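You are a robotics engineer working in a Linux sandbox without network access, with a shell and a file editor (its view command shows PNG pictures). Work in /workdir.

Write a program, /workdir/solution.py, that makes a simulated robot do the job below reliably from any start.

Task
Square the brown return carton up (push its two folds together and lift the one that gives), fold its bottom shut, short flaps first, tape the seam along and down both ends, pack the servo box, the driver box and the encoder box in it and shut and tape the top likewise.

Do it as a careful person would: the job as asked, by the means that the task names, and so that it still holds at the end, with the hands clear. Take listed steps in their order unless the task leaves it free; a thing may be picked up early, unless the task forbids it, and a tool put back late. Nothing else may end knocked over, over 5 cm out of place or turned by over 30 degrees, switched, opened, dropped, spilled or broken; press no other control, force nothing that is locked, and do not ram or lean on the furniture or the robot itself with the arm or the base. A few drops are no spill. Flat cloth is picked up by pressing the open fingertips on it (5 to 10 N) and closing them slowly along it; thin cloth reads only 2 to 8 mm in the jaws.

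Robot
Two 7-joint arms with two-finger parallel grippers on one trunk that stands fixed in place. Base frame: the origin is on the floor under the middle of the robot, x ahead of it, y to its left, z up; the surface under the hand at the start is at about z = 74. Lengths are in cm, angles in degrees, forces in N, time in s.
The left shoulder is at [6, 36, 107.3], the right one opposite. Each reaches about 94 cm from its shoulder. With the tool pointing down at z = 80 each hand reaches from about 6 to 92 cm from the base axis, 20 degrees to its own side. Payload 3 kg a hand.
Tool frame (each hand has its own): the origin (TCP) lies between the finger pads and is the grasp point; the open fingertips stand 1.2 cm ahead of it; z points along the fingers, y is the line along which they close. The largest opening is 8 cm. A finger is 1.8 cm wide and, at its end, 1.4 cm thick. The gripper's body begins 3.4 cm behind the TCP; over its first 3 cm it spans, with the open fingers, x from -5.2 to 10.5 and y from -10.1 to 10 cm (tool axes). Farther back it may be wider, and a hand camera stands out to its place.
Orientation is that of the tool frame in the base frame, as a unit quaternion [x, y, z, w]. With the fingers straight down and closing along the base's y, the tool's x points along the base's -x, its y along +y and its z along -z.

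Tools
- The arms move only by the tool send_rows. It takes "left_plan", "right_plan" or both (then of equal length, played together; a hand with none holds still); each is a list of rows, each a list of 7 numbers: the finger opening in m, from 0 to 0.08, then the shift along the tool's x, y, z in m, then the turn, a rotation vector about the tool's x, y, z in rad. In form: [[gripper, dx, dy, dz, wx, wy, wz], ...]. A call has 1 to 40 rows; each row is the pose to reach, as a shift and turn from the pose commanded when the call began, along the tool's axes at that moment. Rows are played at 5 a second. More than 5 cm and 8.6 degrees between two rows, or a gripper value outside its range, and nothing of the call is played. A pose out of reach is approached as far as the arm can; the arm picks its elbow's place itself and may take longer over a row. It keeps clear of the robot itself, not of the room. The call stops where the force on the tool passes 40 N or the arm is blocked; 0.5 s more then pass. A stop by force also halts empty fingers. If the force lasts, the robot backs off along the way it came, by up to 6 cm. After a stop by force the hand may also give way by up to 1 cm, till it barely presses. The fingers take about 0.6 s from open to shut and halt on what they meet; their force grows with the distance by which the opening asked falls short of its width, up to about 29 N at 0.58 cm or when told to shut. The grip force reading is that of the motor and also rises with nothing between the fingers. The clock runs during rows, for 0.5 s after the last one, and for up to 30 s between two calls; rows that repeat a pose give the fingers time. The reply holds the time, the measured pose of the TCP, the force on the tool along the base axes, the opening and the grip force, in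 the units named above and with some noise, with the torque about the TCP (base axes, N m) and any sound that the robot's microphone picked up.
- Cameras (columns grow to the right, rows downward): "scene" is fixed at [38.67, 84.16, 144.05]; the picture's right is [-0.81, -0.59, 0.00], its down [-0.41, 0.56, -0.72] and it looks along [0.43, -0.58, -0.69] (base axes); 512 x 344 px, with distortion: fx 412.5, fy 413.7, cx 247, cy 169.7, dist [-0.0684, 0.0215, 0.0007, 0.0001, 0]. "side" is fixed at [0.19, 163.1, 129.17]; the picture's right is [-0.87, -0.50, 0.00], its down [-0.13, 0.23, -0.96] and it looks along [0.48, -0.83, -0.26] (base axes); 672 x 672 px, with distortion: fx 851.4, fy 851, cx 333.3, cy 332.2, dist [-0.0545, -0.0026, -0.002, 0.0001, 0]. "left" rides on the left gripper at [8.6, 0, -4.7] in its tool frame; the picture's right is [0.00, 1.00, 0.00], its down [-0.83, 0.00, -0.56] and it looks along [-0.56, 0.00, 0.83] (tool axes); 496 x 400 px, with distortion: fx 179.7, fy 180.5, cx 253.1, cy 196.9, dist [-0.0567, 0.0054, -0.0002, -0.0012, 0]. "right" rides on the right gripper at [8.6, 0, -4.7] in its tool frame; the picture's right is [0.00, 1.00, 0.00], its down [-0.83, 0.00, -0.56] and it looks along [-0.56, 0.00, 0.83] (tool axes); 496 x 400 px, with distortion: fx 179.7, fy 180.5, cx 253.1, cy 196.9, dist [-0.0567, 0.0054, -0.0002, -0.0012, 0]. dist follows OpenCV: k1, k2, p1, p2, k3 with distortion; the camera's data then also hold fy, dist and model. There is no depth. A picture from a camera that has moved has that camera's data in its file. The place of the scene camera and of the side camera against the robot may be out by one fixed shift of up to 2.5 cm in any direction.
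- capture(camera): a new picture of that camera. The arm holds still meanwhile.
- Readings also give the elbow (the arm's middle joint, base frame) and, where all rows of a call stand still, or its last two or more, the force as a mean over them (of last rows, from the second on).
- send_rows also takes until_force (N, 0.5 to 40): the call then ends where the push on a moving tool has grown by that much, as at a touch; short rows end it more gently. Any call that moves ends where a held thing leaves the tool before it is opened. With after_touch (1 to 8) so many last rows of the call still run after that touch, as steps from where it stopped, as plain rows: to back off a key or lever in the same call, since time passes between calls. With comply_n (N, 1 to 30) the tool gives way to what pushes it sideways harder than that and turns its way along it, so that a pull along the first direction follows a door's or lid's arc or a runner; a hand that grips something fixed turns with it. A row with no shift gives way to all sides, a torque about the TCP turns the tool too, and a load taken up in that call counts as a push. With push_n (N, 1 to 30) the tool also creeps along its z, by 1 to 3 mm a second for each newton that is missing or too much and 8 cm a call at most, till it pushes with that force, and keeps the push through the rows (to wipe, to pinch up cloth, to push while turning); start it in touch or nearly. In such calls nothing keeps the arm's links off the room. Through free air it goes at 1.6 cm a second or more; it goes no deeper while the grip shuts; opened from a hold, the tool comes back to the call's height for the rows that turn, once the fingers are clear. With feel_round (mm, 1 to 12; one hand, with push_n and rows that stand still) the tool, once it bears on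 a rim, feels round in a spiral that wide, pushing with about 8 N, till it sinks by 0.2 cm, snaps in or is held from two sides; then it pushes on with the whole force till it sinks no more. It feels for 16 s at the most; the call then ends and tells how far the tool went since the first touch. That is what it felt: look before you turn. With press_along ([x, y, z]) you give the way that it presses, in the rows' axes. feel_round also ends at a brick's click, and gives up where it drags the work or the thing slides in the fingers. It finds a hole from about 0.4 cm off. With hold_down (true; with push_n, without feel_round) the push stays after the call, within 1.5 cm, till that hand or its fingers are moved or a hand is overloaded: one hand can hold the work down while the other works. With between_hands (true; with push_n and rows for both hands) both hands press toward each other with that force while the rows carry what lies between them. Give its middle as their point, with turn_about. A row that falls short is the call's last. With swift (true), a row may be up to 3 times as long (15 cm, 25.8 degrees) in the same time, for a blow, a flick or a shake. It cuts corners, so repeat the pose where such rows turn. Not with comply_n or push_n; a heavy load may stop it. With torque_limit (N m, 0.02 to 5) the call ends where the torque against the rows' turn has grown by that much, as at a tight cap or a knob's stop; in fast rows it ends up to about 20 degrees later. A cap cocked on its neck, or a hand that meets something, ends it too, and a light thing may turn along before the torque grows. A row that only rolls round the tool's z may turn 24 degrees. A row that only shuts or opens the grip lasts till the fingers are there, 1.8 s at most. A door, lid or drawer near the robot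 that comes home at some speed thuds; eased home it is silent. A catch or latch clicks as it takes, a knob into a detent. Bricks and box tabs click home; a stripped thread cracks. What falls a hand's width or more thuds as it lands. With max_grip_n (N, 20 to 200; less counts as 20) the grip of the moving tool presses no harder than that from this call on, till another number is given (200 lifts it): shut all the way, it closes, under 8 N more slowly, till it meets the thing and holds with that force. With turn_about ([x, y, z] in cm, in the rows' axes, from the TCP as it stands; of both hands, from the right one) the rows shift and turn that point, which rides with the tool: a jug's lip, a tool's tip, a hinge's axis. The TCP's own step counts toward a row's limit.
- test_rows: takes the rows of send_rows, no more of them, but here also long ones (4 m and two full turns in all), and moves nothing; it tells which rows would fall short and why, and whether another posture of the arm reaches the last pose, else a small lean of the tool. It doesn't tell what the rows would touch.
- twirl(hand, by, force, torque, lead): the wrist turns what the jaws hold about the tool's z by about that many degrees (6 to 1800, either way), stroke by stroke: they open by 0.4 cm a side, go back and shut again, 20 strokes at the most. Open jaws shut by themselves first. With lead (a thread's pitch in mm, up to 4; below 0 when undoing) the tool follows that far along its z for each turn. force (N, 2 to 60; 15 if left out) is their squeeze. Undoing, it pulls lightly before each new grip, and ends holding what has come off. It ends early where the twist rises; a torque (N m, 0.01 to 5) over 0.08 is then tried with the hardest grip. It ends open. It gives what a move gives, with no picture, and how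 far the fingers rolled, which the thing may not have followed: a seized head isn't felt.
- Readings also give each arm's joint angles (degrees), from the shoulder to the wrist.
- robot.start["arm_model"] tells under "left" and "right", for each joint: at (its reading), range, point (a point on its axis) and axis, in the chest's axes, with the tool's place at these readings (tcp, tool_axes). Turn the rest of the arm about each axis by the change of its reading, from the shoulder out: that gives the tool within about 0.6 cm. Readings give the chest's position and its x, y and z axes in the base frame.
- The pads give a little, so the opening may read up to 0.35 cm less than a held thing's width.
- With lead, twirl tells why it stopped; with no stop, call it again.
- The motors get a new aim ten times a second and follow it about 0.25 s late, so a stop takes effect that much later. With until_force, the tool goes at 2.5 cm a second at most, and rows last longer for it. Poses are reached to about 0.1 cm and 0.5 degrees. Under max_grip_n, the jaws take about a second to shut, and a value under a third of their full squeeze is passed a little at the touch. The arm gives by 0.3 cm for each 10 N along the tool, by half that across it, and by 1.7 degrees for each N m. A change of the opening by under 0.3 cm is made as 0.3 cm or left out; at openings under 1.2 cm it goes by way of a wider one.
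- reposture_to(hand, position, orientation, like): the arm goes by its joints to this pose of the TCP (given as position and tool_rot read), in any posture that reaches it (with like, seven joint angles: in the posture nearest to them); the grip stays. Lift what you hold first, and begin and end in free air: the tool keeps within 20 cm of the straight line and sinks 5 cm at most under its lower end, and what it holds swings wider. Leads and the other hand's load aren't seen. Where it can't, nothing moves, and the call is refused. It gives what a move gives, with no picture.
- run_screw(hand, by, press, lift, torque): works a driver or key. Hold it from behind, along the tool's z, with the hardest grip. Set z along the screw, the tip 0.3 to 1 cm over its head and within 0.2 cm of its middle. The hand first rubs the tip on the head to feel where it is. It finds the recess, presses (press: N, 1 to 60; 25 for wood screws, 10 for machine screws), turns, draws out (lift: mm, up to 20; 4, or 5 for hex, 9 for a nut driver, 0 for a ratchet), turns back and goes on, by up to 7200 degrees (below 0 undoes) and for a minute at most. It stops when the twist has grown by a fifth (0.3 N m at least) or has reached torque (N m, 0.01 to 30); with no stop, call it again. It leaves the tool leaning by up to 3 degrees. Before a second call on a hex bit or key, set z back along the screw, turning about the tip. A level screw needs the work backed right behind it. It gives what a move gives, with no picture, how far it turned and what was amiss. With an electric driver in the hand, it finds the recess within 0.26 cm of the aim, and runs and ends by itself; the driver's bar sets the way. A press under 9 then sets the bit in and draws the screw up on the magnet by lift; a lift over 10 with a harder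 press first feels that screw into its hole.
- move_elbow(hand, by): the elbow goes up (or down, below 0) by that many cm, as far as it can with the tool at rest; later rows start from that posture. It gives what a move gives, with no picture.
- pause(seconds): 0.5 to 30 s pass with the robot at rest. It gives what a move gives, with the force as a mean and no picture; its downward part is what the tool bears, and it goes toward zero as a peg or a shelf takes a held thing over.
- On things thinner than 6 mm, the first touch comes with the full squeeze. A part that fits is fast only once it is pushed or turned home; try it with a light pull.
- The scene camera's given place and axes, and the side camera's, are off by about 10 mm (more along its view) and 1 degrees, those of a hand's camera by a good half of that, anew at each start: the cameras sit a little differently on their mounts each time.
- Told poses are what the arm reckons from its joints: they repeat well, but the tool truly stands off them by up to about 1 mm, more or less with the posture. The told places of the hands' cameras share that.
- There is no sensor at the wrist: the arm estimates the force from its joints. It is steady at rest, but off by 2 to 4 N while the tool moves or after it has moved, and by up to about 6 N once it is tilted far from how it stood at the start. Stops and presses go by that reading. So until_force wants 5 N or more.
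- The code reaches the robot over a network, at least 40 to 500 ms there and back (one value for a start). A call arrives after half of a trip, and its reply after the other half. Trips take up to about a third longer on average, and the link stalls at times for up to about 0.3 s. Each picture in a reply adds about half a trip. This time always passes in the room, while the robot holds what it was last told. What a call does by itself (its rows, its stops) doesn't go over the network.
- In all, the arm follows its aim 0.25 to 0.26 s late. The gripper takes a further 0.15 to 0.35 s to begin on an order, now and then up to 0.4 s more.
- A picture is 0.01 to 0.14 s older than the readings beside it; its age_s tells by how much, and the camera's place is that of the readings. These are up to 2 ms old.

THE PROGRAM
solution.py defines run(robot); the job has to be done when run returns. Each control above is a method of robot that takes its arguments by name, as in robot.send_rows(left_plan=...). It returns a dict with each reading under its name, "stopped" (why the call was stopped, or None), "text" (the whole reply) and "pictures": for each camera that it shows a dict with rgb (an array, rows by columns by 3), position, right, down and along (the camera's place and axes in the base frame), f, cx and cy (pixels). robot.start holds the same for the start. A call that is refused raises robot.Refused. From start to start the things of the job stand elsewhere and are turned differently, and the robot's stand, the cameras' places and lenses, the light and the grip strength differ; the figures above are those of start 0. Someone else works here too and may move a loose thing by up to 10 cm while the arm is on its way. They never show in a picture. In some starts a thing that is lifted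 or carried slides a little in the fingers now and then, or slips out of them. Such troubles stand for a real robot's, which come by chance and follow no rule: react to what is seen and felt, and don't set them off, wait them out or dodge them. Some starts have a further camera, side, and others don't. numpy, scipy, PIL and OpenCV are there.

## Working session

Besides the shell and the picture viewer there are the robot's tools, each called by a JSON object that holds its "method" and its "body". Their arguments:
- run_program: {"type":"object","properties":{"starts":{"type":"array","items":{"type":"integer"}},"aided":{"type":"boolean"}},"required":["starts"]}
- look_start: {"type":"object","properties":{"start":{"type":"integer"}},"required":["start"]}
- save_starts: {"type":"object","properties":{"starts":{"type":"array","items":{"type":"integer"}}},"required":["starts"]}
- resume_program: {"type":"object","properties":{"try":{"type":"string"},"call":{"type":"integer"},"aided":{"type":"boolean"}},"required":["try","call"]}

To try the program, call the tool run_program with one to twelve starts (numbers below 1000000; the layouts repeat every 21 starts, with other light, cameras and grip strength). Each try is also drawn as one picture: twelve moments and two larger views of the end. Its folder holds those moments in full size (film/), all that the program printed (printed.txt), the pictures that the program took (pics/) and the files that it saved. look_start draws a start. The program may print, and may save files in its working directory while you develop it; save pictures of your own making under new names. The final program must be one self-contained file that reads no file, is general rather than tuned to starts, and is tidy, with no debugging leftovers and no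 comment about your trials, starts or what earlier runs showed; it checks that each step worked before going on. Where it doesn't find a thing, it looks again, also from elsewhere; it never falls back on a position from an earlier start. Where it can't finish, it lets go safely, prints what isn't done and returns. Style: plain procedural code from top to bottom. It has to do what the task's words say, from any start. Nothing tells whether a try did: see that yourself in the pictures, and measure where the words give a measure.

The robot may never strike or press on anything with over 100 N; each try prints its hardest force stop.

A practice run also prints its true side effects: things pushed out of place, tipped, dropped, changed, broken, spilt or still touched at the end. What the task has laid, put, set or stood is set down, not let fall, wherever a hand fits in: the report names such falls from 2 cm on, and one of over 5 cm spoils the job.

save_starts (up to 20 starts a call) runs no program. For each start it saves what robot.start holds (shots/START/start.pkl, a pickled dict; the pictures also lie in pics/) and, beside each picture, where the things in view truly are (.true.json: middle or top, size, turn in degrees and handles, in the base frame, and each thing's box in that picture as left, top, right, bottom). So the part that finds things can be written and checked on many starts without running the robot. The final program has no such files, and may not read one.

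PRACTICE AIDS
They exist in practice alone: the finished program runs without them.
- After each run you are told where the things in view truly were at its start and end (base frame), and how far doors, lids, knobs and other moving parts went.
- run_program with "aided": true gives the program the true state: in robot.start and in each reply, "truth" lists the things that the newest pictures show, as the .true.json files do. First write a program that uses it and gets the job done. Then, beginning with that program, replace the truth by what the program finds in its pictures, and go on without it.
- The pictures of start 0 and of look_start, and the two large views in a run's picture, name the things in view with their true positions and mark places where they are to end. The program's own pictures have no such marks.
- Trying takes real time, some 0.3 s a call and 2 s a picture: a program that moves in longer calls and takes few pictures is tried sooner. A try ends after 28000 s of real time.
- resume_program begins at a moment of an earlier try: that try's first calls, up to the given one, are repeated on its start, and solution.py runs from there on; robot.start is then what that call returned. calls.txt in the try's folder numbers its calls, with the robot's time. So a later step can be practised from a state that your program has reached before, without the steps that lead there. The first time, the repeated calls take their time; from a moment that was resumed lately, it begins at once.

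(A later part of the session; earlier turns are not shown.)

View /workdir/runs/101_start227/film.png

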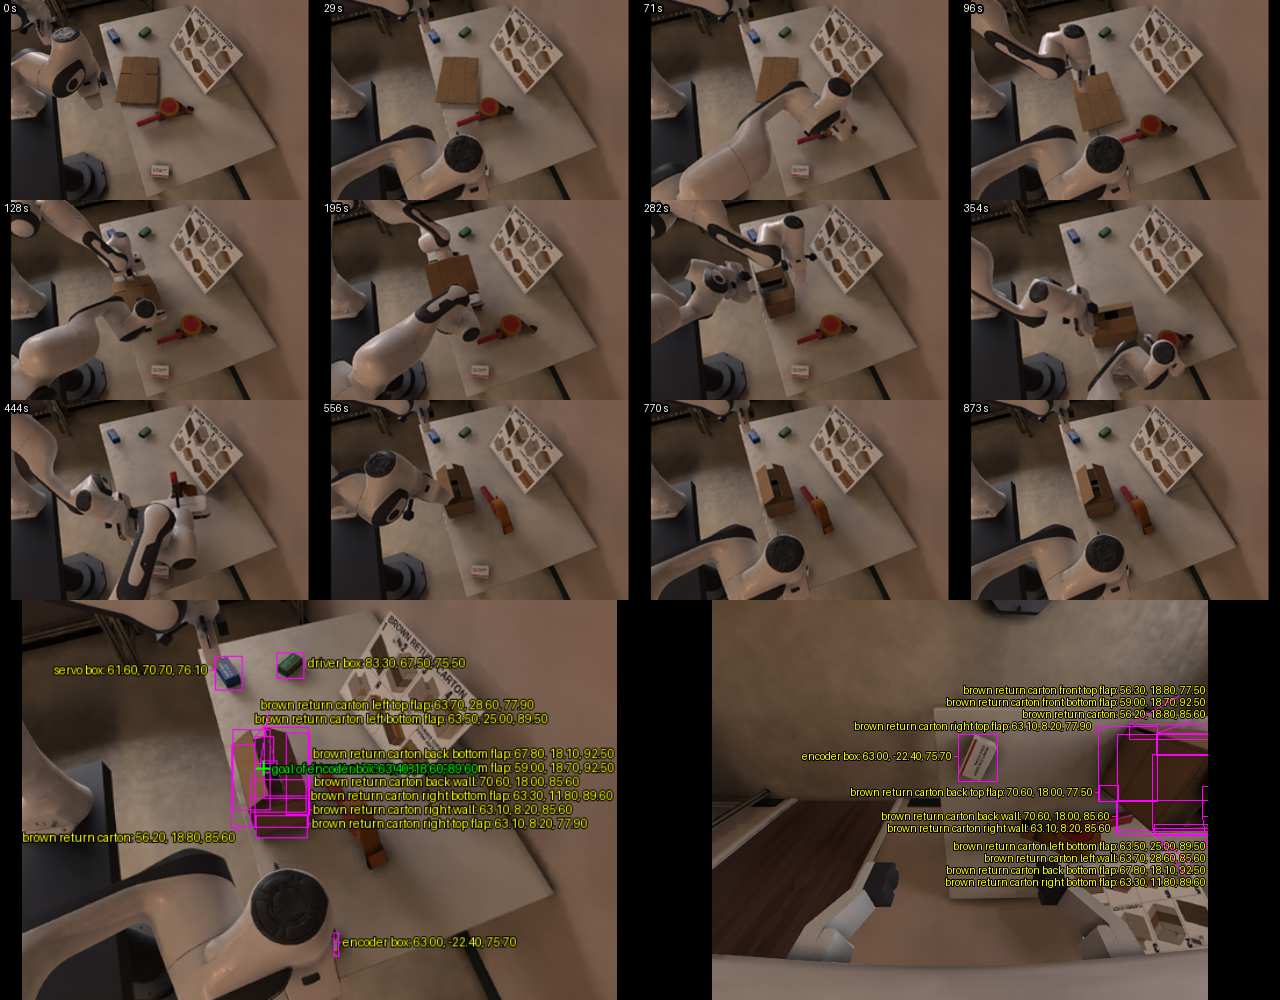

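```bash
cd /workdir && wc -l src/*.py && grep -n "gun" src/c_job.py | head -100
```

```text
  257 src/a_base.py
  105 src/b_look.py
  121 src/b_model.py
  323 src/b_things.py
  932 src/c_job.py
 1738 total
29:    """Grips the gun hard and a box gently; tells the opening."""
108:    """Whether a box lies where the carton, the gun or the hands will need room."""
217:# ------------------------------------------------------------------ the tape gun
219:GUN_GRIP = np.array([-4.3, -1.8, 0.0])    # in the gun's frame: x to its head, z up while it lies
222:GUN_IN_HAND = turned(Y, 17.5) @ DOWN    # the gun's weight swings its handle up against the camera
226:def gun_grip(gun):
227:    """The right hand's pose on the handle of the gun when that lies there."""
228:    axes = turned(Z, gun.yaw)
229:    return at_height(gun.centre + axes @ GUN_GRIP, GUN_HEIGHT), axes @ leaning(-X, 16.5, -X)
232:def turn_gun_over(gun):
233:    """Lifts the toppled gun by the end of its handle until it hangs, and lays it down on its other side."""
234:    tail = at_height(gun.centre + turned(Z, gun.yaw) @ [-13.2, 1.8, 0], TABLE + 2.2)
235:    camera = 1 if within_reach('right', (tail, tool_axes(-Z, gun.along))) else -1    # toward the head, or away
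236:    pick_up('right', GUN, (tail, tool_axes(-Z, camera * gun.along)), 2.25)
237:    hanging = at_height(gun_park().centre - 1.8 * Y, TABLE + 32), leaning(-X, 45, -camera * X)
249:def find_gun():
250:    """Finds the gun, and turns it over if it lies on its wrong side."""
252:        gun = find(GUN)
253:        if not gun.toppled:
254:            return gun
255:        turn_gun_over(gun)
256:    raise Trouble('the tape gun lies on its wrong side')
259:def take_gun():
261:        gun = find_gun()
262:        pick_up('right', GUN, gun_grip(gun), 2.25)
263:        now.gun_home = now.gun_home or gun
267:def lay_gun(place):
268:    """Sees to it that the gun lies at that place."""
271:            put_down('right', gun_grip(place), 2.5)
272:        gun = find_gun()
273:        if now.gun_home and np.linalg.norm(gun.centre - place.centre) < 2.5 and abs(wrapped(gun.yaw - place.yaw)) < 12:
275:        take_gun()
276:    raise Trouble('the tape gun does not lie where it should')
279:def gun_park():
283:def park_gun():
284:    take_gun()
285:    lay_gun(gun_park())
289:    """The right hand's pose with the gun's roller there and its handle sloping from upright toward seam."""
292:    gun_axes = np.column_stack([head, back, np.cross(head, back)])
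293:    return point - gun_axes @ (GUN_ROLLER - GUN_GRIP), gun_axes @ GUN_IN_HAND.T
650:def gun_waiting(lift=0.0):
651:    """Here the gun is low over the table, and both it and the right arm are clear of the carton's way."""
652:    return shifted(gun_grip(GUN_WAITS), (6.6 + lift) * Z)
655:def wait_with_gun(*via):
656:    """Takes the gun through those poses to where it waits, with the elbow turned away from the left arm."""
659:    move('right', gun_waiting(), step=2.5, turn=5)
772:    move('right', gun_waiting(9), pose(*at), step=3, turn=6)
791:    wait_with_gun(gun_waiting(9))
818:def tape_seam(end, gun_place):
819:    """Slides the carton to where the gun reaches both ends, tapes it, slides it back and lays the gun at that place."""
821:    back = np.array([now.site[0], max(SITE_Y, gun_place.centre[1] + 22), 0.0])
829:                move('right', shifted(gun_grip(gun_park()), 5 * Z), step=2.5)
830:            lay_gun(gun_place)
834:        take_gun()
835:        wait_with_gun((at_height(now.pose['right'][0], gun_waiting()[0][2]), now.pose['right'][1]))
862:        elif now.pose[hand][1][2, 2] > -0.85:    # the gun is raised for taping
863:            wait_with_gun(shifted(now.pose[hand], 12 * Z), gun_waiting(20))
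870:        ('laying the tape gun ready', park_gun),
874:        ('taping its bottom', lambda: tape_seam('bottom', gun_park())),
880:        ('taping its top', lambda: tape_seam('top', now.gun_home)),
887:        put_down(hand, gun_grip(GUN_WAITS) if held.name == GUN and now.carton else held.pose, 6.6)
916:    now.gun_home = None                                     # where the gun lay when it was first taken
```

```bash
cd /workdir && ls runs/101_start227 | head -30 && grep -n "####" runs/101_start227/log.txt
```

```text
calls.txt
film
film.png
fit_023.pkl
fit_025.pkl
fit_027.pkl
fit_029.pkl
fit_031.pkl
fit_036.pkl
fit_038.pkl
fit_040.pkl
fit_042.pkl
fit_044.pkl
fit_096.pkl
log.txt
look_001_survey_left.pkl
look_002_survey_right.pkl
look_003_survey_left.pkl
look_004_survey_right.pkl
look_005_survey_left.pkl
look_006_survey_right.pkl
look_007_survey_left.pkl
look_008_survey_right.pkl
look_009_survey_left.pkl
look_010_survey_right.pkl
look_011_survey_left.pkl
look_012_survey_right.pkl
look_013_tape_right.pkl
look_014_tape_right.pkl
look_015_pre_right.pkl
10:#### 1 finding the table and the things t=29
12:#### 2 moving the servo box aside t=38
14:#### 3 moving the driver box aside t=40
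16:#### 4 moving the encoder box aside t=41
33:#### 5 laying the tape gun ready t=75
73:#### 6 squaring the carton up t=208
86:#### 7 standing it bottom up t=239
101:#### 8 folding its bottom shut t=297
```

```bash
cd /workdir && cat src/a_base.py
```

```text
"""Squares up the return carton, tapes its bottom, packs the three boxes and tapes its top.

Lengths are in cm, angles in degrees, forces in N; places are in the base frame.
A pose is a pair: the place of the TCP and the matrix of the tool's axes.
"""
import itertools
import math
from functools import partial
from types import SimpleNamespace

import cv2
import numpy as np
from scipy.ndimage import map_coordinates, maximum_filter
from scipy.optimize import least_squares
from scipy.spatial.transform import Rotation

X, Y, Z = np.eye(3)
HANDS = ('left', 'right')
SIDE = {'left': 1, 'right': -1}
SHOULDER = {'left': np.array([6.0, 36.0, 107.3]), 'right': np.array([6.0, -36.0, 107.3])}
REST = {'left': np.array([58.0, 46.0, 106.0]), 'right': np.array([58.0, -25.0, 106.0])}
DOWN = np.diag([-1.0, 1.0, -1.0])
TIP = 1.2                # the fingertips stand this far ahead of the TCP
FINGER_WIDTH, FINGER_THICKNESS = 1.8, 1.4
TABLE = 74.0
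SITE_Y = 18.0            # both hands reach the work here

# The carton: hinge to hinge, and the thickness of its board.
LENGTH, WIDTH, WALL, FLAP, BOARD = 20.0, 14.0, 9.1, 7.15, 0.37
# Height of the long flaps' hinges; those of the short flaps lie one board lower.
RIM = {'bottom': TABLE + 16.2, 'top': TABLE + 9.3}
FLOOR = TABLE + 0.8
BOXES = {'servo box': (10.5, 5.2, 4.2), 'driver box': (8.5, 4.6, 3.0), 'encoder box': (8.0, 5.0, 3.4)}

now = SimpleNamespace()    # what is known of the robot and of the things; see begin


class Trouble(Exception):
    """A step did not work."""


# ------------------------------------------------------------------ geometry

def sin(degrees):
    return math.sin(math.radians(degrees))


def cos(degrees):
    return math.cos(math.radians(degrees))


def unit(vector):
    return np.asarray(vector, float) / np.linalg.norm(vector)


def turned(axis, degrees):
    return Rotation.from_rotvec(unit(axis) * math.radians(degrees)).as_matrix()


def heading(yaw):
    return np.array([cos(yaw), sin(yaw), 0.0])


def yaw_of(vector):
    return math.degrees(math.atan2(vector[1], vector[0]))


def wrapped(angle, period=360.0):
    return (angle + period / 2) % period - period / 2


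def at_height(point, height):
    return np.array([point[0], point[1], height], float)


def tool_axes(fingers, camera_side):
    """Tool axes with the fingers pointing that way and the hand's camera on that side."""
    z = unit(fingers)
    x = unit(camera_side - z * (camera_side @ z))
    return np.column_stack([x, np.cross(z, x), z])


def leaning(wrist_side, lean, camera_side):
    """Tool axes with the fingers down and the wrist leaning over toward wrist_side."""
    return tool_axes(-Z * cos(lean) - wrist_side * sin(lean), camera_side)


def tips_at(point, axes):
    """The pose with those axes that has the fingertips at that point."""
    return point - TIP * axes[:, 2], axes


def shifted(pose, shift):
    return pose[0] + shift, pose[1]


def lean_and_spin(hand, pose, wrist=-45.0):
    """Splits the tool's turn into a lean and a spin about the vertical, with the last joint near that angle."""
    turn = Rotation.from_matrix(pose[1] @ DOWN)
    _, _, z, w = turn.as_quat()
    near = yaw_of(pose[0] - SHOULDER[hand]) + wrist * SIDE[hand]
    spin = near + wrapped(2 * math.degrees(math.atan2(z, w)) - near)
    return (turn * Rotation.from_rotvec(-Z * math.radians(spin))).as_rotvec(), spin


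def stretch(hand, pose):
    """How far the wrist is from the shoulder, 1 being about as far as the arm reaches."""
    flange = pose[0] - 21.0 * pose[1][:, 2] - SHOULDER[hand]
    along = flange @ pose[1][:, 2]
    return math.hypot(np.linalg.norm(flange - along * pose[1][:, 2]) - 8.8, along) / 69.5


def within_reach(hand, pose):
    """Whether the arm reaches that pose with its last joint inside its range."""
    wrist = SIDE[hand] * (lean_and_spin(hand, pose)[1] - yaw_of(pose[0] - 21.0 * pose[1][:, 2] - SHOULDER[hand]))
    return stretch(hand, pose) < 1 and -198 < wrist < 108


def drawn_in(hand, pose, most=1.01):
    """That pose, brought toward the shoulder if it stretches the arm by more than that."""
    while stretch(hand, pose) > most:
        pose = shifted(pose, 0.2 * unit(SHOULDER[hand] - pose[0]))
    return pose


# ------------------------------------------------------------------ motion

def take(reply):
    """Keeps the readings and the sounds of a reply."""
    now.readings.update(reply)
    for line in reply['text'].splitlines():
        if line.startswith('heard:'):
            now.heard += [sound.strip() for sound in line[6:].split(',')]
    return reply


def measured(hand):
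    return (np.array(now.readings[hand + '_position'], float),
            Rotation.from_quat(now.readings[hand + '_tool_rot']).as_matrix())


def force(hand):
    return np.array(now.readings[hand + '_force'], float)


def check_held():
    for hand, held in now.held.items():
        if now.readings[hand + '_opening'] < held.width - 1:
            raise Trouble('the %s slipped out of the fingers' % held.name)


def corners(hand, poses):
    """Place, lean and spin, as one vector, of the present pose and of each of the given ones."""
    lean, spin = lean_and_spin(hand, now.pose[hand], now.readings[hand + '_joint angles'][6])
    vectors = [np.r_[now.pose[hand][0], lean, spin]]
    for pose in poses:
        lean, within_range = lean_and_spin(hand, pose)
        change = wrapped(within_range - spin)
        spin = spin + change if abs(change) < 30 else within_range
        vectors.append(np.r_[pose[0], lean, spin])
    return np.array(vectors)


def follow(step=4.0, turn=8.0, until_force=None, **waypoints):
    """Moves the named hands together through their lists of poses; tells whether a touch ended it."""
    ways = {hand: corners(hand, poses) for hand, poses in waypoints.items()}
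    legs = np.diff(list(ways.values()), axis=1)
    turns = np.degrees(np.linalg.norm(legs[..., 3:6], axis=2)) + abs(legs[..., 6])
    counts = np.maximum(np.linalg.norm(legs[..., :3], axis=2) / step, turns / turn).max(axis=0)
    counts = np.maximum(1, np.ceil(counts - 1e-6)).astype(int)
    paths = {}
    for hand, way in ways.items():
        rows = np.vstack([np.linspace(way[i], way[i + 1], count + 1)[1:] for i, count in enumerate(counts)])
        paths[hand] = [(row[:3], Rotation.from_rotvec(row[3:6]).as_matrix() @ turned(Z, row[6]) @ DOWN) for row in rows]
    options = {'until_force': until_force} if until_force else {}
    for first in range(0, counts.sum(), 40):
        plans = {}
        for hand, path in paths.items():
            place, axes = now.pose[hand]
            plans[hand + '_plan'] = [
                [now.opening[hand] / 100, *map(float, axes.T @ (pose[0] - place) / 100),
                 *map(float, Rotation.from_matrix(axes.T @ pose[1]).as_rotvec())] for pose in path[first:first + 40]]
            now.pose[hand] = path[first:first + 40][-1]
        stopped = take(now.robot.send_rows(**plans, **options))['stopped']
        short = [hand for hand in paths if np.linalg.norm(measured(hand)[0] - now.pose[hand][0]) > 2.0]
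        if stopped or short:
            now.pose.update({hand: measured(hand) for hand in paths})
            if until_force and stopped:
                return True
            raise Trouble(stopped or 'the %s hand fell short of its place' % short[0])
        check_held()
    return False


def move(hand, *poses, **options):
    return follow(**{hand: poses}, **options)


def move_both(*pairs, **options):
    follow(left=[pair[0] for pair in pairs], right=[pair[1] for pair in pairs], **options)


def both_shifted(pair, shift):
    return [shifted(pose, shift) for pose in pair]


def set_jaws(hand, opening, max_grip=200):
    now.opening[hand] = opening
    take(now.robot.send_rows(**{hand + '_plan': [[opening / 100, 0, 0, 0, 0, 0, 0]] * 2}, max_grip_n=max_grip))
    return now.readings[hand + '_opening']


def over_the_top(hand, pose, height):
    """Waypoints: straight up, across at that height or more, and down to the pose."""
    now.pose[hand] = measured(hand)
    raised = [(at_height(place, max(place[2], height)), axes) for place, axes in (now.pose[hand], pose)]
    return [drawn_in(hand, corner) for corner in raised] + [pose]


def travel(hand, pose, height=102.0):
    move(hand, *over_the_top(hand, pose, height))


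def travel_both(pair, height=102.0):
    follow(**{hand: over_the_top(hand, pose, height) for hand, pose in zip(HANDS, pair)})


def place_elbow(hand, outward=0.0):
    """Brings an elbow that has strayed to one side back over the arm, or swung outward from there by that angle."""
    swing = -SIDE[hand] * outward
    if abs(now.readings[hand + '_joint angles'][2] - swing) < 20:
        return
    place, axes = now.pose[hand]
    bearing = yaw_of(place - SHOULDER[hand])
    wrist = SIDE[hand] * (lean_and_spin(hand, now.pose[hand])[1] - bearing)
    try:
        reply = take(now.robot.reposture_to(hand=hand, position=place.tolist(),
                                            orientation=Rotation.from_matrix(axes).as_quat().tolist(),
                                            like=[bearing - swing, 25.0, swing, 95.0, -swing, 60.0, wrist]))
    except now.robot.Refused:
        return
    now.pose[hand] = measured(hand)
    if reply['stopped']:
        raise Trouble(reply['stopped'])


def rest(hand):
    now.opening[hand] = 8.0
    travel(hand, (REST[hand], DOWN))
    place_elbow(hand)


def rest_both():
    now.opening.update(left=8.0, right=8.0)
    travel_both([(REST[hand], DOWN) for hand in HANDS])
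    for hand in HANDS:
        place_elbow(hand)
```

```bash
cd /workdir && sed -n 1,300p src/c_job.py
```

```text
# ------------------------------------------------------------------ the boxes

def box_axes(camera_yaw, raise_camera, roll=0.0):
    """Tool axes with the camera toward that yaw and raised, then rolled about the camera's heading."""
    side = heading(camera_yaw)
    return turned(side, roll) @ leaning(-side, raise_camera, side)


def box_grip(hand, box, height, tilts):
    """The first grip across the box, among those tilts, that the hand reaches, or None."""
    yaws = sorted((box.yaw, box.yaw + 180), key=lambda yaw: abs(wrapped(yaw - 180 + 45 * SIDE[hand])))
    for raise_camera, roll in tilts:
        for yaw in yaws:
            axes = box_axes(yaw, raise_camera, roll)
            tips = max(height, TABLE + 0.3 + abs(axes[2]) @ [FINGER_WIDTH / 2, 4.8, 0])
            pose = tips_at(at_height(box.centre, tips), axes)
            if within_reach(hand, pose) and within_reach(hand, shifted(pose, 8 * Z)):
                return SimpleNamespace(pose=pose, tips=tips, raise_camera=raise_camera)
    return None


def packing_grip(hand, name, box):
    """A grip at the very top of the box, so that the box reaches far into the carton."""
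    return box_grip(hand, box, TABLE + size_of(name, box.toppled)[2] - 1.05, [(9, 0)])


def shut_jaws(hand, name):
    """Grips the gun hard and a box gently; tells the opening."""
    return set_jaws(hand, 0.0, max_grip=200 if name == GUN else 20)


def pick_up(hand, name, pose, width):
    """Comes down with open jaws to that pose and shuts them on a thing of that width, if it still lies there."""
    now.opening[hand] = min(width + (2.8 if name == GUN else 2.2), 8.0)
    travel(hand, shifted(pose, 5 * Z), pose[0][2] + 10)
    if not now.seen[name].toppled and not still_there(photo(hand), name):
        raise Trouble('the %s has been moved' % name)
    if move(hand, pose, step=0.5, until_force=12):
        raise Trouble('the fingers came down on the ' + name)
    if not width - 0.5 < shut_jaws(hand, name) < width + 0.9:
        set_jaws(hand, width + 2.2)
        raise Trouble('the jaws missed the ' + name)
    now.held[hand] = SimpleNamespace(name=name, pose=pose, width=width)


def release(hand, gap):
    set_jaws(hand, now.held.pop(hand).width + gap)


def put_down(hand, pose, height):
    """Carries what the hand holds to that pose, lifted by that height, and leaves it there."""
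    name = now.held[hand].name
    move(hand, *over_the_top(hand, shifted(pose, 1.2 * Z), pose[0][2] + height), step=2.5, turn=5)
    move(hand, pose, step=0.4, until_force=14)
    release(hand, 2.2)
    move(hand, shifted(now.pose[hand], 8 * Z))
    now.seen[name] = thing_at(pose[0] + 4 * (name == GUN) * X, 0.0)


def drag_box(hand, name, box, way):
    """Draws a box that cannot be gripped where it lies that way, with the fingertips on its lid."""
    near_edge = box.centre + (1.0 + 1.8 * (way @ box.along) ** 2) * way
    on_lid = tips_at(at_height(near_edge, TABLE + size_of(name, box.toppled)[2] + 0.6), leaning(way, 45, -way))
    if stretch(hand, on_lid) > 1.04:
        raise Trouble('the %s is out of reach' % name)
    now.opening[hand] = 1.5
    travel(hand, shifted(on_lid, 3 * Z + 3 * way))
    move(hand, shifted(on_lid, 1.2 * Z))
    if not move(hand, shifted(on_lid, -0.6 * Z), step=0.15, until_force=6):
        raise Trouble('the %s was not felt' % name)
    move(hand, shifted(now.pose[hand], -0.2 * Z), shifted(now.pose[hand], -0.2 * Z + 7 * way), step=0.8)
    now.seen[name] = thing_at(box.centre + 6 * way, box.yaw)


def shift_box(name, box):
    """Brings a box to a place beside the work where it is easy to reach, or nearer to one."""
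    hand = hand_for(box.centre)
    _, width, height = size_of(name, box.toppled)
    tilts = sorted(itertools.product((0, 10, 20, 30, -10, -20), (0, 8, -8, 16, -16)),
                   key=lambda tilt: abs(tilt[0]) + 2 * abs(tilt[1]))
    grip = box_grip(hand, box, TABLE + max(1.5, height - 2.2), tilts)
    if grip is None:
        return drag_box(hand, name, box, unit(at_height(SHOULDER[hand] - box.centre, 0.0)))
    for place in free_places(hand, name, box):
        down = box_grip(hand, place, grip.tips + 0.1, [(grip.raise_camera, 0)])
        if down and packing_grip(hand, name, thing_at(place.centre + X, place.yaw)):
            pick_up(hand, name, grip.pose, width)
            return put_down(hand, down.pose, 5.0)
    raise Trouble('there is no room for the ' + name)


def free_places(hand, name, box):
    """Places beside the work that are clear of the other boxes, the handiest first."""
    xs, ys = ((-1, 6, 13), range(58, 78, 3)) if hand == 'left' else ((-3, 9), [-18.5])
    others = [now.seen[other].centre for other in BOXES if other != name and other in now.seen]
    places = [thing_at([now.site[0] + x, y], yaw) for yaw in (0, 45 * SIDE[hand]) for x in xs for y in ys]
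    places = [place for place in places if all(np.linalg.norm(place.centre - other) > 11.5 for other in others)]
    return sorted(places, key=lambda place: math.dist(place.centre, box.centre) + 3 * place.centre[0] + abs(place.yaw))


def extent(box, size, direction):
    """How far an oblong of that length and width, turned as the box is, reaches that way from its middle."""
    return (size[0] * abs(box.along @ direction) + size[1] * abs(box.across @ direction)) / 2


def in_the_way(name, box):
    """Whether a box lies where the carton, the gun or the hands will need room."""
    half_x, half_y = (extent(box, BOXES[name], direction) for direction in (X, Y))
    beside = box.centre[1] - SITE_Y
    if beside < 0:
        return beside + half_y > -33.0 or (box.centre - GUN_WAITS.centre) @ GUN_WAITS.across > -3.3
    return beside - half_y < (30.0 if box.centre[0] - half_x < now.site[0] + 13 else 22.0)


def move_aside(name):
    for _ in range(4):
        box = now.seen[name] if name in now.seen and name not in now.fallen else find(name)
        if not in_the_way(name, box):
            return rest(hand_for(box.centre))
        shift_box(name, find(name))
        find(name)
    raise Trouble('the %s is still in the way' % name)


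# Each box's place along the carton, and at that place the hand's roll and the fingertips' least height over the floor.
PACKING = {'driver box': (-5.7, -16, 3.1), 'encoder box': (-0.9, -3, 3.75), 'servo box': (5.3, 22, 3.7)}


def look_inside(hand, carton, name):
    """Notes where that box lies in the carton, if it does, and where those packed before lie now."""
    views = [look_down(hand, carton.centre, back, 27, bearing) for back, bearing in ((4, -45 * SIDE[hand]), (8, 0))]
    for other in [*now.packed, name]:
        place, reach = (now.packed[other].centre, 1.8) if other in now.packed else (carton.centre, (4.2, 7.8))
        taken = [box.centre[:2] for known, box in now.packed.items() if known != other]
        for toppled in ways_to_lie(other):
            lid = shape_of(other, toppled, FLOOR - 0.1)
            guesses = search(views, lid, np.r_[place[:2], 0.0], reach, np.arange(0, 360, 6), keep=8)
            guesses = [guess for guess in guesses if all(math.dist(guess[:2], centre) > 3 for centre in taken)]
            score, fit = best_fit(views, lid, guesses[:4], [2, 2, 10]) if guesses else (0, None)
            if score > 0.62:
                now.packed[other] = thing_at(fit, fit[2], toppled)
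                break
    if name not in now.packed:    # lying askew or on another box, it is known by its colours alone
        grid, colour = likeness(views, name)
        colour *= (abs((grid - carton.centre) @ carton.along) < 9) & (abs((grid - carton.centre) @ carton.across) < 5)
        if colour.max() > 0.16:
            now.packed[name] = thing_at(grid[colour == colour.max()][0], carton.yaw + 90)
    rest(hand)
    return name in now.packed


def packing_pose(name, size, carton):
    """The pose that sets a box across the carton, clear of those packed before, and how far it may stay above that."""
    def gaps(along):
        return {other: abs((box.centre - carton.centre) @ carton.along - along) - size[1] / 2
                - extent(box, size_of(other, box.toppled), carton.along) for other, box in now.packed.items()}

    def crowding(along):
        """Beside a high box there should also be room for a finger."""
        return 1e-3 * abs(along - PACKING[name][0]) + sum(
            20 * max(0.65 - gap, 0) ** 2 + (size_of(other, now.packed[other].toppled)[2] > 3.6) * max(2 - gap, 0) ** 2
            for other, gap in gaps(along).items())

    places, rolls, heights = zip(*PACKING.values())
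    along = min(np.linspace(places[0], places[-1], 111), key=crowding)
    tips = FLOOR + max(np.interp(along, places, heights), size[2] - 0.5)
    pose = tips_at(at_height(carton.centre + along * carton.along + 0.4 * carton.across, tips),
                   box_axes(yaw_of(carton.across), 9, np.interp(along, places, rolls)))
    return pose, 1.2 if min(gaps(along).values(), default=1) > 0 else 4.0


def fetch(name, carton):
    """Picks a box up, having brought it clear of the carton's flaps and within reach; tells the hand and the size."""
    for _ in range(5):
        box = find(name)
        hand, size = hand_for(box.centre), size_of(name, box.toppled)
        grip = packing_grip(hand, name, box)
        if all(abs((box.centre - carton.centre) @ way) < half + FLAP - 1 + extent(box, (6, 20), way)
               for way, half in ((carton.along, LENGTH / 2), (carton.across, WIDTH / 2))):
            drag_box(hand, name, box, SIDE[hand] * Y)
        elif grip is None:
            shift_box(name, box)
        else:
            pick_up(hand, name, grip.pose, size[1])
            return hand, size
    raise Trouble('the %s is out of reach' % name)


def pack(name):
    """Lowers a box into the carton until the hand's body is nearly on the rim."""
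    carton = find_carton()
    if name in now.fallen:
        box = spot(survey(), name)
        on_the_table = box and math.dist(box.centre, carton.centre) > LENGTH / 2
        if not on_the_table and look_inside('left', carton, name):
            return
    rest_both()
    hand, size = fetch(name, carton)
    expect_folds(carton.folds)
    start, (down, leeway) = now.pose[hand], packing_pose(name, size, carton)
    above = at_height(down[0], RIM['top'] + 10), down[1]
    move(hand, shifted(start, Z), step=0.5)
    move(hand, (at_height(start[0], above[0][2]), start[1]), above, step=3, turn=6)
    move(hand, down, step=0.5, until_force=9)
    if now.pose[hand][0][2] > down[0][2] + leeway:
        raise Trouble('the %s did not go into the carton' % name)
    release(hand, 0.6)
    del now.seen[name]
    move(hand, shifted(now.pose[hand], 2 * Z - down[1][:, 2]), step=0.6)
    move(hand, shifted(now.pose[hand], 12 * Z), step=2)
    if not look_inside(hand, carton, name):
        now.fallen.add(name)
        raise Trouble('the %s was not seen in the carton' % name)


# ------------------------------------------------------------------ the tape gun

GUN_GRIP = np.array([-4.3, -1.8, 0.0])    # in the gun's frame: x to its head, z up while it lies
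GUN_ROLLER = np.array([14.15, -5.15, 0.0])
GUN_HEIGHT = TABLE + 2.9
GUN_IN_HAND = turned(Y, 17.5) @ DOWN    # the gun's weight swings its handle up against the camera
GUN_WAITS = thing_at([86.3, -19.2], 22.0)    # it is held over this place while the left hand slides the carton


def gun_grip(gun):
    """The right hand's pose on the handle of the gun when that lies there."""
    axes = turned(Z, gun.yaw)
    return at_height(gun.centre + axes @ GUN_GRIP, GUN_HEIGHT), axes @ leaning(-X, 16.5, -X)


def turn_gun_over(gun):
    """Lifts the toppled gun by the end of its handle until it hangs, and lays it down on its other side."""
    tail = at_height(gun.centre + turned(Z, gun.yaw) @ [-13.2, 1.8, 0], TABLE + 2.2)
    camera = 1 if within_reach('right', (tail, tool_axes(-Z, gun.along))) else -1    # toward the head, or away
    pick_up('right', GUN, (tail, tool_axes(-Z, camera * gun.along)), 2.25)
    hanging = at_height(gun_park().centre - 1.8 * Y, TABLE + 32), leaning(-X, 45, -camera * X)
    move('right', *over_the_top('right', hanging, TABLE + 33), step=1.5, turn=4)
    move('right', shifted(hanging, -6 * Z), step=0.4, until_force=6)
    top = now.pose['right'][0]
    length = top[2] - TABLE
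    move('right', *[(at_height(top - (length + 3) * sin(tilt) * X, TABLE + length * cos(tilt) + 2.9 * sin(tilt)),
                     leaning(-X, 45 - tilt / 2, -camera * X)) for tilt in range(3, 91, 3)])
    release('right', 2.2)
    move('right', shifted(now.pose['right'], 8 * Z))
    now.seen[GUN] = thing_at(now.pose['right'][0] + 14 * X, 0.0)


def find_gun():
    """Finds the gun, and turns it over if it lies on its wrong side."""
    for _ in range(3):
        gun = find(GUN)
        if not gun.toppled:
            return gun
        turn_gun_over(gun)
    raise Trouble('the tape gun lies on its wrong side')


def take_gun():
    if 'right' not in now.held:
        gun = find_gun()
        pick_up('right', GUN, gun_grip(gun), 2.25)
        now.gun_home = now.gun_home or gun
        move('right', shifted(now.pose['right'], 2.5 * Z), step=0.5)


def lay_gun(place):
    """Sees to it that the gun lies at that place."""
    for _ in range(3):
        if 'right' in now.held:
            put_down('right', gun_grip(place), 2.5)
        gun = find_gun()
        if now.gun_home and np.linalg.norm(gun.centre - place.centre) < 2.5 and abs(wrapped(gun.yaw - place.yaw)) < 12:
            return rest('right')
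        take_gun()
    raise Trouble('the tape gun does not lie where it should')


def gun_park():
    return thing_at([now.site[0] + 18, -7.5], 0.0)


def park_gun():
    take_gun()
    lay_gun(gun_park())


def roller_at(point, seam, slope):
    """The right hand's pose with the gun's roller there and its handle sloping from upright toward seam."""
    head = -Z * cos(slope) - seam * sin(slope)
    back = -seam * cos(slope) + Z * sin(slope)
    gun_axes = np.column_stack([head, back, np.cross(head, back)])
    return point - gun_axes @ (GUN_ROLLER - GUN_GRIP), gun_axes @ GUN_IN_HAND.T


# ------------------------------------------------------------------ squaring and turning the carton

SLIT, AJAR = 2.0, 15.0    # angles between the walls: of the flat carton, and of one that is barely open
```

```bash
cd /workdir && sed -n 630,932p src/c_job.py
```

```text
            travel(hand, inside_flap(hand, carton, short, -12), RIM['top'] + 11)
        sweep(-12, most, 1)
        sweep(most, most - 80, 1.5)
    carton = find_carton()
    if max(carton.folds[pair]) > -35:
        raise Trouble('the top flaps did not stay open')
    return carton


def open_top():
    """Bends the top flaps outward, so that a hand gets down to the rim."""
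    spread_flaps(spread_flaps(find_carton(), True, 138), False, 108)


# ------------------------------------------------------------------ taping

TAPE_YAW = 170.0
TAPE_PLACES = [-14.1, -11.9, *range(-9, 10, 2), 11.9, 14.1]    # from the seam's middle, and on down the end walls


def gun_waiting(lift=0.0):
    """Here the gun is low over the table, and both it and the right arm are clear of the carton's way."""
    return shifted(gun_grip(GUN_WAITS), (6.6 + lift) * Z)


def wait_with_gun(*via):
    """Takes the gun through those poses to where it waits, with the elbow turned away from the left arm."""
    move('right', *via, step=2.5, turn=5)
    place_elbow('right', outward=24.0)
    move('right', gun_waiting(), step=2.5, turn=5)


def end_hold(carton, height, along, twist=0.0):
    """The left hand's open fingers on both long flaps, that far along the seam from its middle."""
    wrist_side = heading(carton.yaw + twist)
    return tips_at(at_height(carton.centre + along * carton.along, height), leaning(wrist_side, 30, wrist_side))


def side_hold(carton, height, aside):
    """The left hand's fingers that far beside the seam."""
    return tips_at(at_height(carton.centre + aside * carton.across - 1.5 * carton.along, height),
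                   leaning(carton.across, 40, carton.across))


def press_on(hold, push):
    """Brings the left hand down to that pose, and on from there until it presses with that force."""
    free = force('left')[2]
    move('left', hold, step=0.6)
    for _ in range(7):
        if force('left')[2] - free > push:
            return now.pose['left'][0][2] - hold[0][2]
        move('left', shifted(now.pose['left'], -0.15 * Z))
    raise Trouble('the flaps were not felt')


def press_flaps(carton, height, push, along=7.0):
    """Presses on both long flaps; tells the height of the fingertips at which that gives the force."""
    now.opening['left'] = 8.0
    travel('left', end_hold(carton, height + 5.5, along), height + 9)
    return height + press_on(end_hold(carton, height, along), push)


def lift_off():
    move('left', shifted(now.pose['left'], 6 * Z), step=1.2)


def slide_carton(centre, yaw, off, askew):
    """Presses on the long flaps and slides the carton until it is no farther off and askew from that place.

    It turns best about the end that is not held, and it lags behind the hand, the more while the flaps are loose.
    Pulled along by one end, it would tip over.
    """
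    def hold(way):
        axis = heading(way[3])
        return end_hold(thing_at(way[:3] + LENGTH / 2 * axis, way[3]), height, along, way[4])

    for _ in range(5):
        carton = find_carton()
        turn = yaw - carton.yaw
        if np.linalg.norm(carton.centre - centre) < off and abs(turn) < askew:
            return carton
        expect(carton.state, carton.folds, centre, yaw)
        lag = np.sign(turn) * (2 if carton.state in now.taped else 9)
        start = np.r_[carton.centre - LENGTH / 2 * carton.along, carton.yaw, 0]
        end = np.r_[centre - LENGTH / 2 * heading(yaw), yaw, lag]
        middle = start + (end - start) * ([0.6, 0.6, 0, 0, 0] if turn > 0 else [0.4, 0.4, 0, 1, 1])
        pulled = (end - start)[:3] @ heading(middle[3]) > 1
        along = LENGTH / 2 - 0.46 * (RIM[carton.state] - TABLE) if pulled else 7.5
        height = press_flaps(carton, RIM[carton.state] + 0.4, 13, along)
        move('left', *[hold(way) for a, b in ((start, middle), (middle, end))
                       for way in np.linspace(a, b, 4 + int(math.dist(a[:3], b[:3]) / 2 + abs(b - a)[3] / 4))[1:]])
        lift_off()
    raise Trouble('the carton would not slide to its place')


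def run_tape(carton):
    """Rolls the tape up the far wall, along the seam and down the near wall, and tears it off.

    Where it passes places that are still bare, it must be heard to unroll.
    """
    top, wall = RIM[carton.state] + BOARD / 2, LENGTH / 2 + BOARD + 1.1
    bare = now.bare[carton.state]
    at = np.array([-wall - 3.0, 5.0, 20.0, 0.0])    # along the seam, over the top, slope, beside the seam

    def pose(x, z, slope, aside):
        yaw = np.interp(x, [-9, 9], [min(carton.yaw, 164), max(carton.yaw, 176)])
        return roller_at(at_height(carton.centre + x * carton.along + aside * carton.across, top + z),
                         heading(yaw), slope)

    def roll(*goals, step=0.7):
        poses = []
        for goal in goals:
            goal = np.r_[goal, at[len(goal):]]
            count = int(max(math.dist(at[:2], goal[:2]) / step, abs(goal[2] - at[2]) / 5)) + 1
            poses += [pose(*point) for point in np.linspace(at, goal, count + 1)[1:]]
            at[:] = goal
        move('right', *poses)

    def lay(points, inward):
        """Presses along the points; where no tape is heard to unroll, again, deeper or to one side."""
        lengths = [np.sign(x) * (LENGTH / 2 + BOARD - z) if inward[0] else x for x, z, _ in points]
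        points = np.array([(*point, at[3]) for point in points])
        inward, aside = np.array([*inward, 0, 0]), np.array([0, 0, 0, 1])
        for i in range(len(points) - 1):
            due = {place for place in bare if lengths[i] < place < lengths[i + 1]}
            for change in (0, 0.4 * inward, 0.4 * inward + 1.2 * aside, 0.4 * inward - 1.2 * aside):
                start, end = points[i:i + 2] + change
                if not np.allclose(at, start):
                    roll(at - (1.2 if i or np.any(change) else 0) * inward, start - 1.2 * inward, step=1.2)
                now.heard.clear()
                roll(start, end)
                if 'rip' in now.heard or not due:
                    break
            else:
                roll(at - 2.5 * inward)
                raise Trouble('the tape did not unroll')
            points += change
            bare.difference_update(due)
            if inward[1]:
                now.taped.add(carton.state)

    press_flaps(carton, top + 0.2, 12)
    move('right', gun_waiting(9), pose(*at), step=3, turn=6)
    roll((-wall - 2.0, 0.0, 8), (-wall - 1.2, -6.3, 8), step=1.5)
    lay([(-wall + 1.6, z, 8) for z in (-6.3, -2.7, -0.6)], (1, 0))
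    roll((-wall + 0.5, -0.3, 8), (-wall + 0.4, 1.0, 8), (-wall + 0.7, 2.1, 7), (-9.5, 2.1, 7))
    lay([(x, 0.85, 7) for x in (-9.5, -6.5, -3.5)], (0, -1))
    hold = side_hold(carton, top, 5.7)
    move('left', shifted(now.pose['left'], 3 * Z + carton.along), step=1.5)
    move('left', shifted(now.pose['left'], 3 * Z + 10 * carton.across), shifted(hold, 4 * Z + 2 * carton.across),
         shifted(hold, 1.2 * Z))
    move('left', hold, step=0.3)
    lay([(x, at[1], slope) for x, slope in ((-3.5, 7), (1.0, 10), (5.5, 10), (10.0, 10))], (0, -1))
    roll((11.3, 1.8, 15), (wall + 0.9, 1.2, 58), (wall + 0.9, -1.3, 84), step=1)
    move('left', side_hold(carton, top + 1.2, 5.7), side_hold(carton, top + 1.2, 0.5), step=1.2)
    press_on(side_hold(carton, top - 0.1, 0.5), 8)
    lay([(wall - 0.65, z, slope) for z, slope in ((-1.3, 84), (-4.0, 88), (-7.0, 88))], (-1, 0))
    roll((wall + 2, -6.5, 88), (wall + 2, 0.0, 70), (wall + 1, 5.0, 50), step=1.5)
    lift_off()
    rest('left')
    roll((4.0, 6.0, 25), (-wall - 3.0, 6.0, 20), step=3)
    wait_with_gun(gun_waiting(9))


def bare_places(carton):
    """Those of the tape's places at which the seam has the same hue as the board beside it.

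    The top is judged from both ends, since glare can wash the tape out from one.
    """
    def contrast(hand, place):
        point = at_height(carton.centre + np.clip(place, -wall, wall) * carton.along, top - max(abs(place) - wall, 0))
        on, beside = (colours_at(views[hand], point + np.outer(np.r_[offsets, -offsets], carton.across)).mean(axis=0)
                      for offsets in (np.linspace(0.4, 1.4, 6), np.linspace(4.0, 5.5, 6)))
        return abs(on - beside)[1:].sum()

    def taped(place):
        if abs(place) < wall:
            return any(contrast(hand, place) > 0.25 for hand in HANDS)
        return contrast('left' if place > 0 else 'right', place) > 0.09

    top, wall = RIM[carton.state] + BOARD, LENGTH / 2 + BOARD
    travel_both([looking(at_height(carton.centre + 25 * SIDE[hand] * carton.along - 11 * carton.across, top + 16),
                         at_height(carton.centre + 8 * SIDE[hand] * carton.along, top)) for hand in HANDS])
    views = {hand: photo(hand) for hand in HANDS}
    rest_both()
    return {place for place in TAPE_PLACES if not taped(place)}


def tape_seam(end, gun_place):
    """Slides the carton to where the gun reaches both ends, tapes it, slides it back and lays the gun at that place."""
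    bench = np.array([max(now.site[0], 66.0), -2.0, 0.0])
    back = np.array([now.site[0], max(SITE_Y, gun_place.centre[1] + 22), 0.0])
    now.bare.setdefault(end, set(TAPE_PLACES))
    for _ in range(4):
        if end in now.taped or 'right' not in now.held and find_carton().yaw > 110:
            slide_carton(back, 88.0, 3.5, 20.0)
            rest('left')
        if end in now.taped:
            if 'right' in now.held:
                move('right', shifted(gun_grip(gun_park()), 5 * Z), step=2.5)
            lay_gun(gun_place)
            now.bare[end] = bare_places(now.carton)
            if not now.bare[end]:
                return
        take_gun()
        wait_with_gun((at_height(now.pose['right'][0], gun_waiting()[0][2]), now.pose['right'][1]))
        carton = slide_carton(bench, TAPE_YAW, 2.5, 9.0)
        expect_folds(carton.folds)
        run_tape(carton)
    raise Trouble('the tape does not cover the seam and both ends')


# ------------------------------------------------------------------ the job

def back_off():
    """Brings both hands up and out of the way after a trouble; a box that is still held goes back to its place."""
    now.broken_off = True
    if now.carton and now.carton.views:
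        expect_folds(now.carton.folds)
    for hand in HANDS:
        now.pose[hand] = measured(hand)
        if hand in now.held and shut_jaws(hand, now.held[hand].name) < now.held[hand].width - 1:
            name = now.held.pop(hand).name
            now.fallen.add(name)
            now.seen[name] = thing_at(now.pose[hand][0], 0.0)
    for hand in HANDS:
        if hand not in now.held:
            rest(hand)
    for hand, held in list(now.held.items()):
        if held.name != GUN:
            put_down(hand, held.pose, 18.0)
            rest(hand)
        elif now.pose[hand][1][2, 2] > -0.85:    # the gun is raised for taping
            wait_with_gun(shifted(now.pose[hand], 12 * Z), gun_waiting(20))


def steps():
    return [
        ('finding the table and the things', find_table),
        *[('moving the %s aside' % name, partial(move_aside, name)) for name in BOXES],
        ('laying the tape gun ready', park_gun),
        ('squaring the carton up', square_up),
        ('standing it bottom up', stand_bottom_up),
        ('folding its bottom shut', partial(shut_end, 170, 92, 78, fold_long_flaps_together)),
        ('taping its bottom', lambda: tape_seam('bottom', gun_park())),
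        ('laying it on its wall', lay_on_wall),
        ('standing it upright', stand_upright),
        ('opening its top', open_top),
        *[('packing the ' + name, partial(pack, name)) for name in BOXES],
        ('folding its top shut', partial(shut_end, 140, 58, 48, fold_long_flaps_in_turn)),
        ('taping its top', lambda: tape_seam('top', now.gun_home)),
    ]


def let_go():
    """Sets down whatever is still held and takes the hands out of the way."""
    for hand, held in list(now.held.items()):
        put_down(hand, gun_grip(GUN_WAITS) if held.name == GUN and now.carton else held.pose, 6.6)
    for hand in HANDS:
        rest(hand)


def attempt(name, step):
    """Runs a step, and after any fault backs off and runs it again; tells whether it got done."""
    for tries in range(5):
        try:
            if tries:
                back_off()
            step()
            return True
        except Exception as fault:
            print('While %s: %s' % (name, fault))
    return False


def begin(robot):
    now.robot = robot
    now.readings = dict(robot.start)
    now.heard = []
    now.pose = {hand: measured(hand) for hand in HANDS}     # as last commanded
    now.opening = {hand: 8.0 for hand in HANDS}
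    now.mount = {hand: np.zeros(6) for hand in HANDS}       # how far each camera sits off its told place
    now.edge = now.site = None                              # the table's front edge, and the middle of the work
    now.seen = {}                                           # where each loose thing is to be looked for
    now.held = {}                                           # what each hand holds
    now.fallen = set()                                      # the things that have slipped out of the fingers
    now.gun_home = None                                     # where the gun lay when it was first taken
    now.carton = None                                       # the opened carton, as seen or as expected
    now.broken_off = False                                  # whether a move was broken off since it was seen
    now.taped = set()                                       # its ends that bear tape
    now.bare = {}                                           # at each end, the places that still lack tape
    now.packed = {}                                         # the boxes in it


def run(robot):
    begin(robot)
    job = steps()
    while job and attempt(*job[0]):
        job.pop(0)
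    if job:
        attempt('backing off', back_off)
    attempt('letting go', let_go)
    print('Not done: ' + '; '.join(name for name, _ in job) if job else 'The carton is packed and taped.')
```

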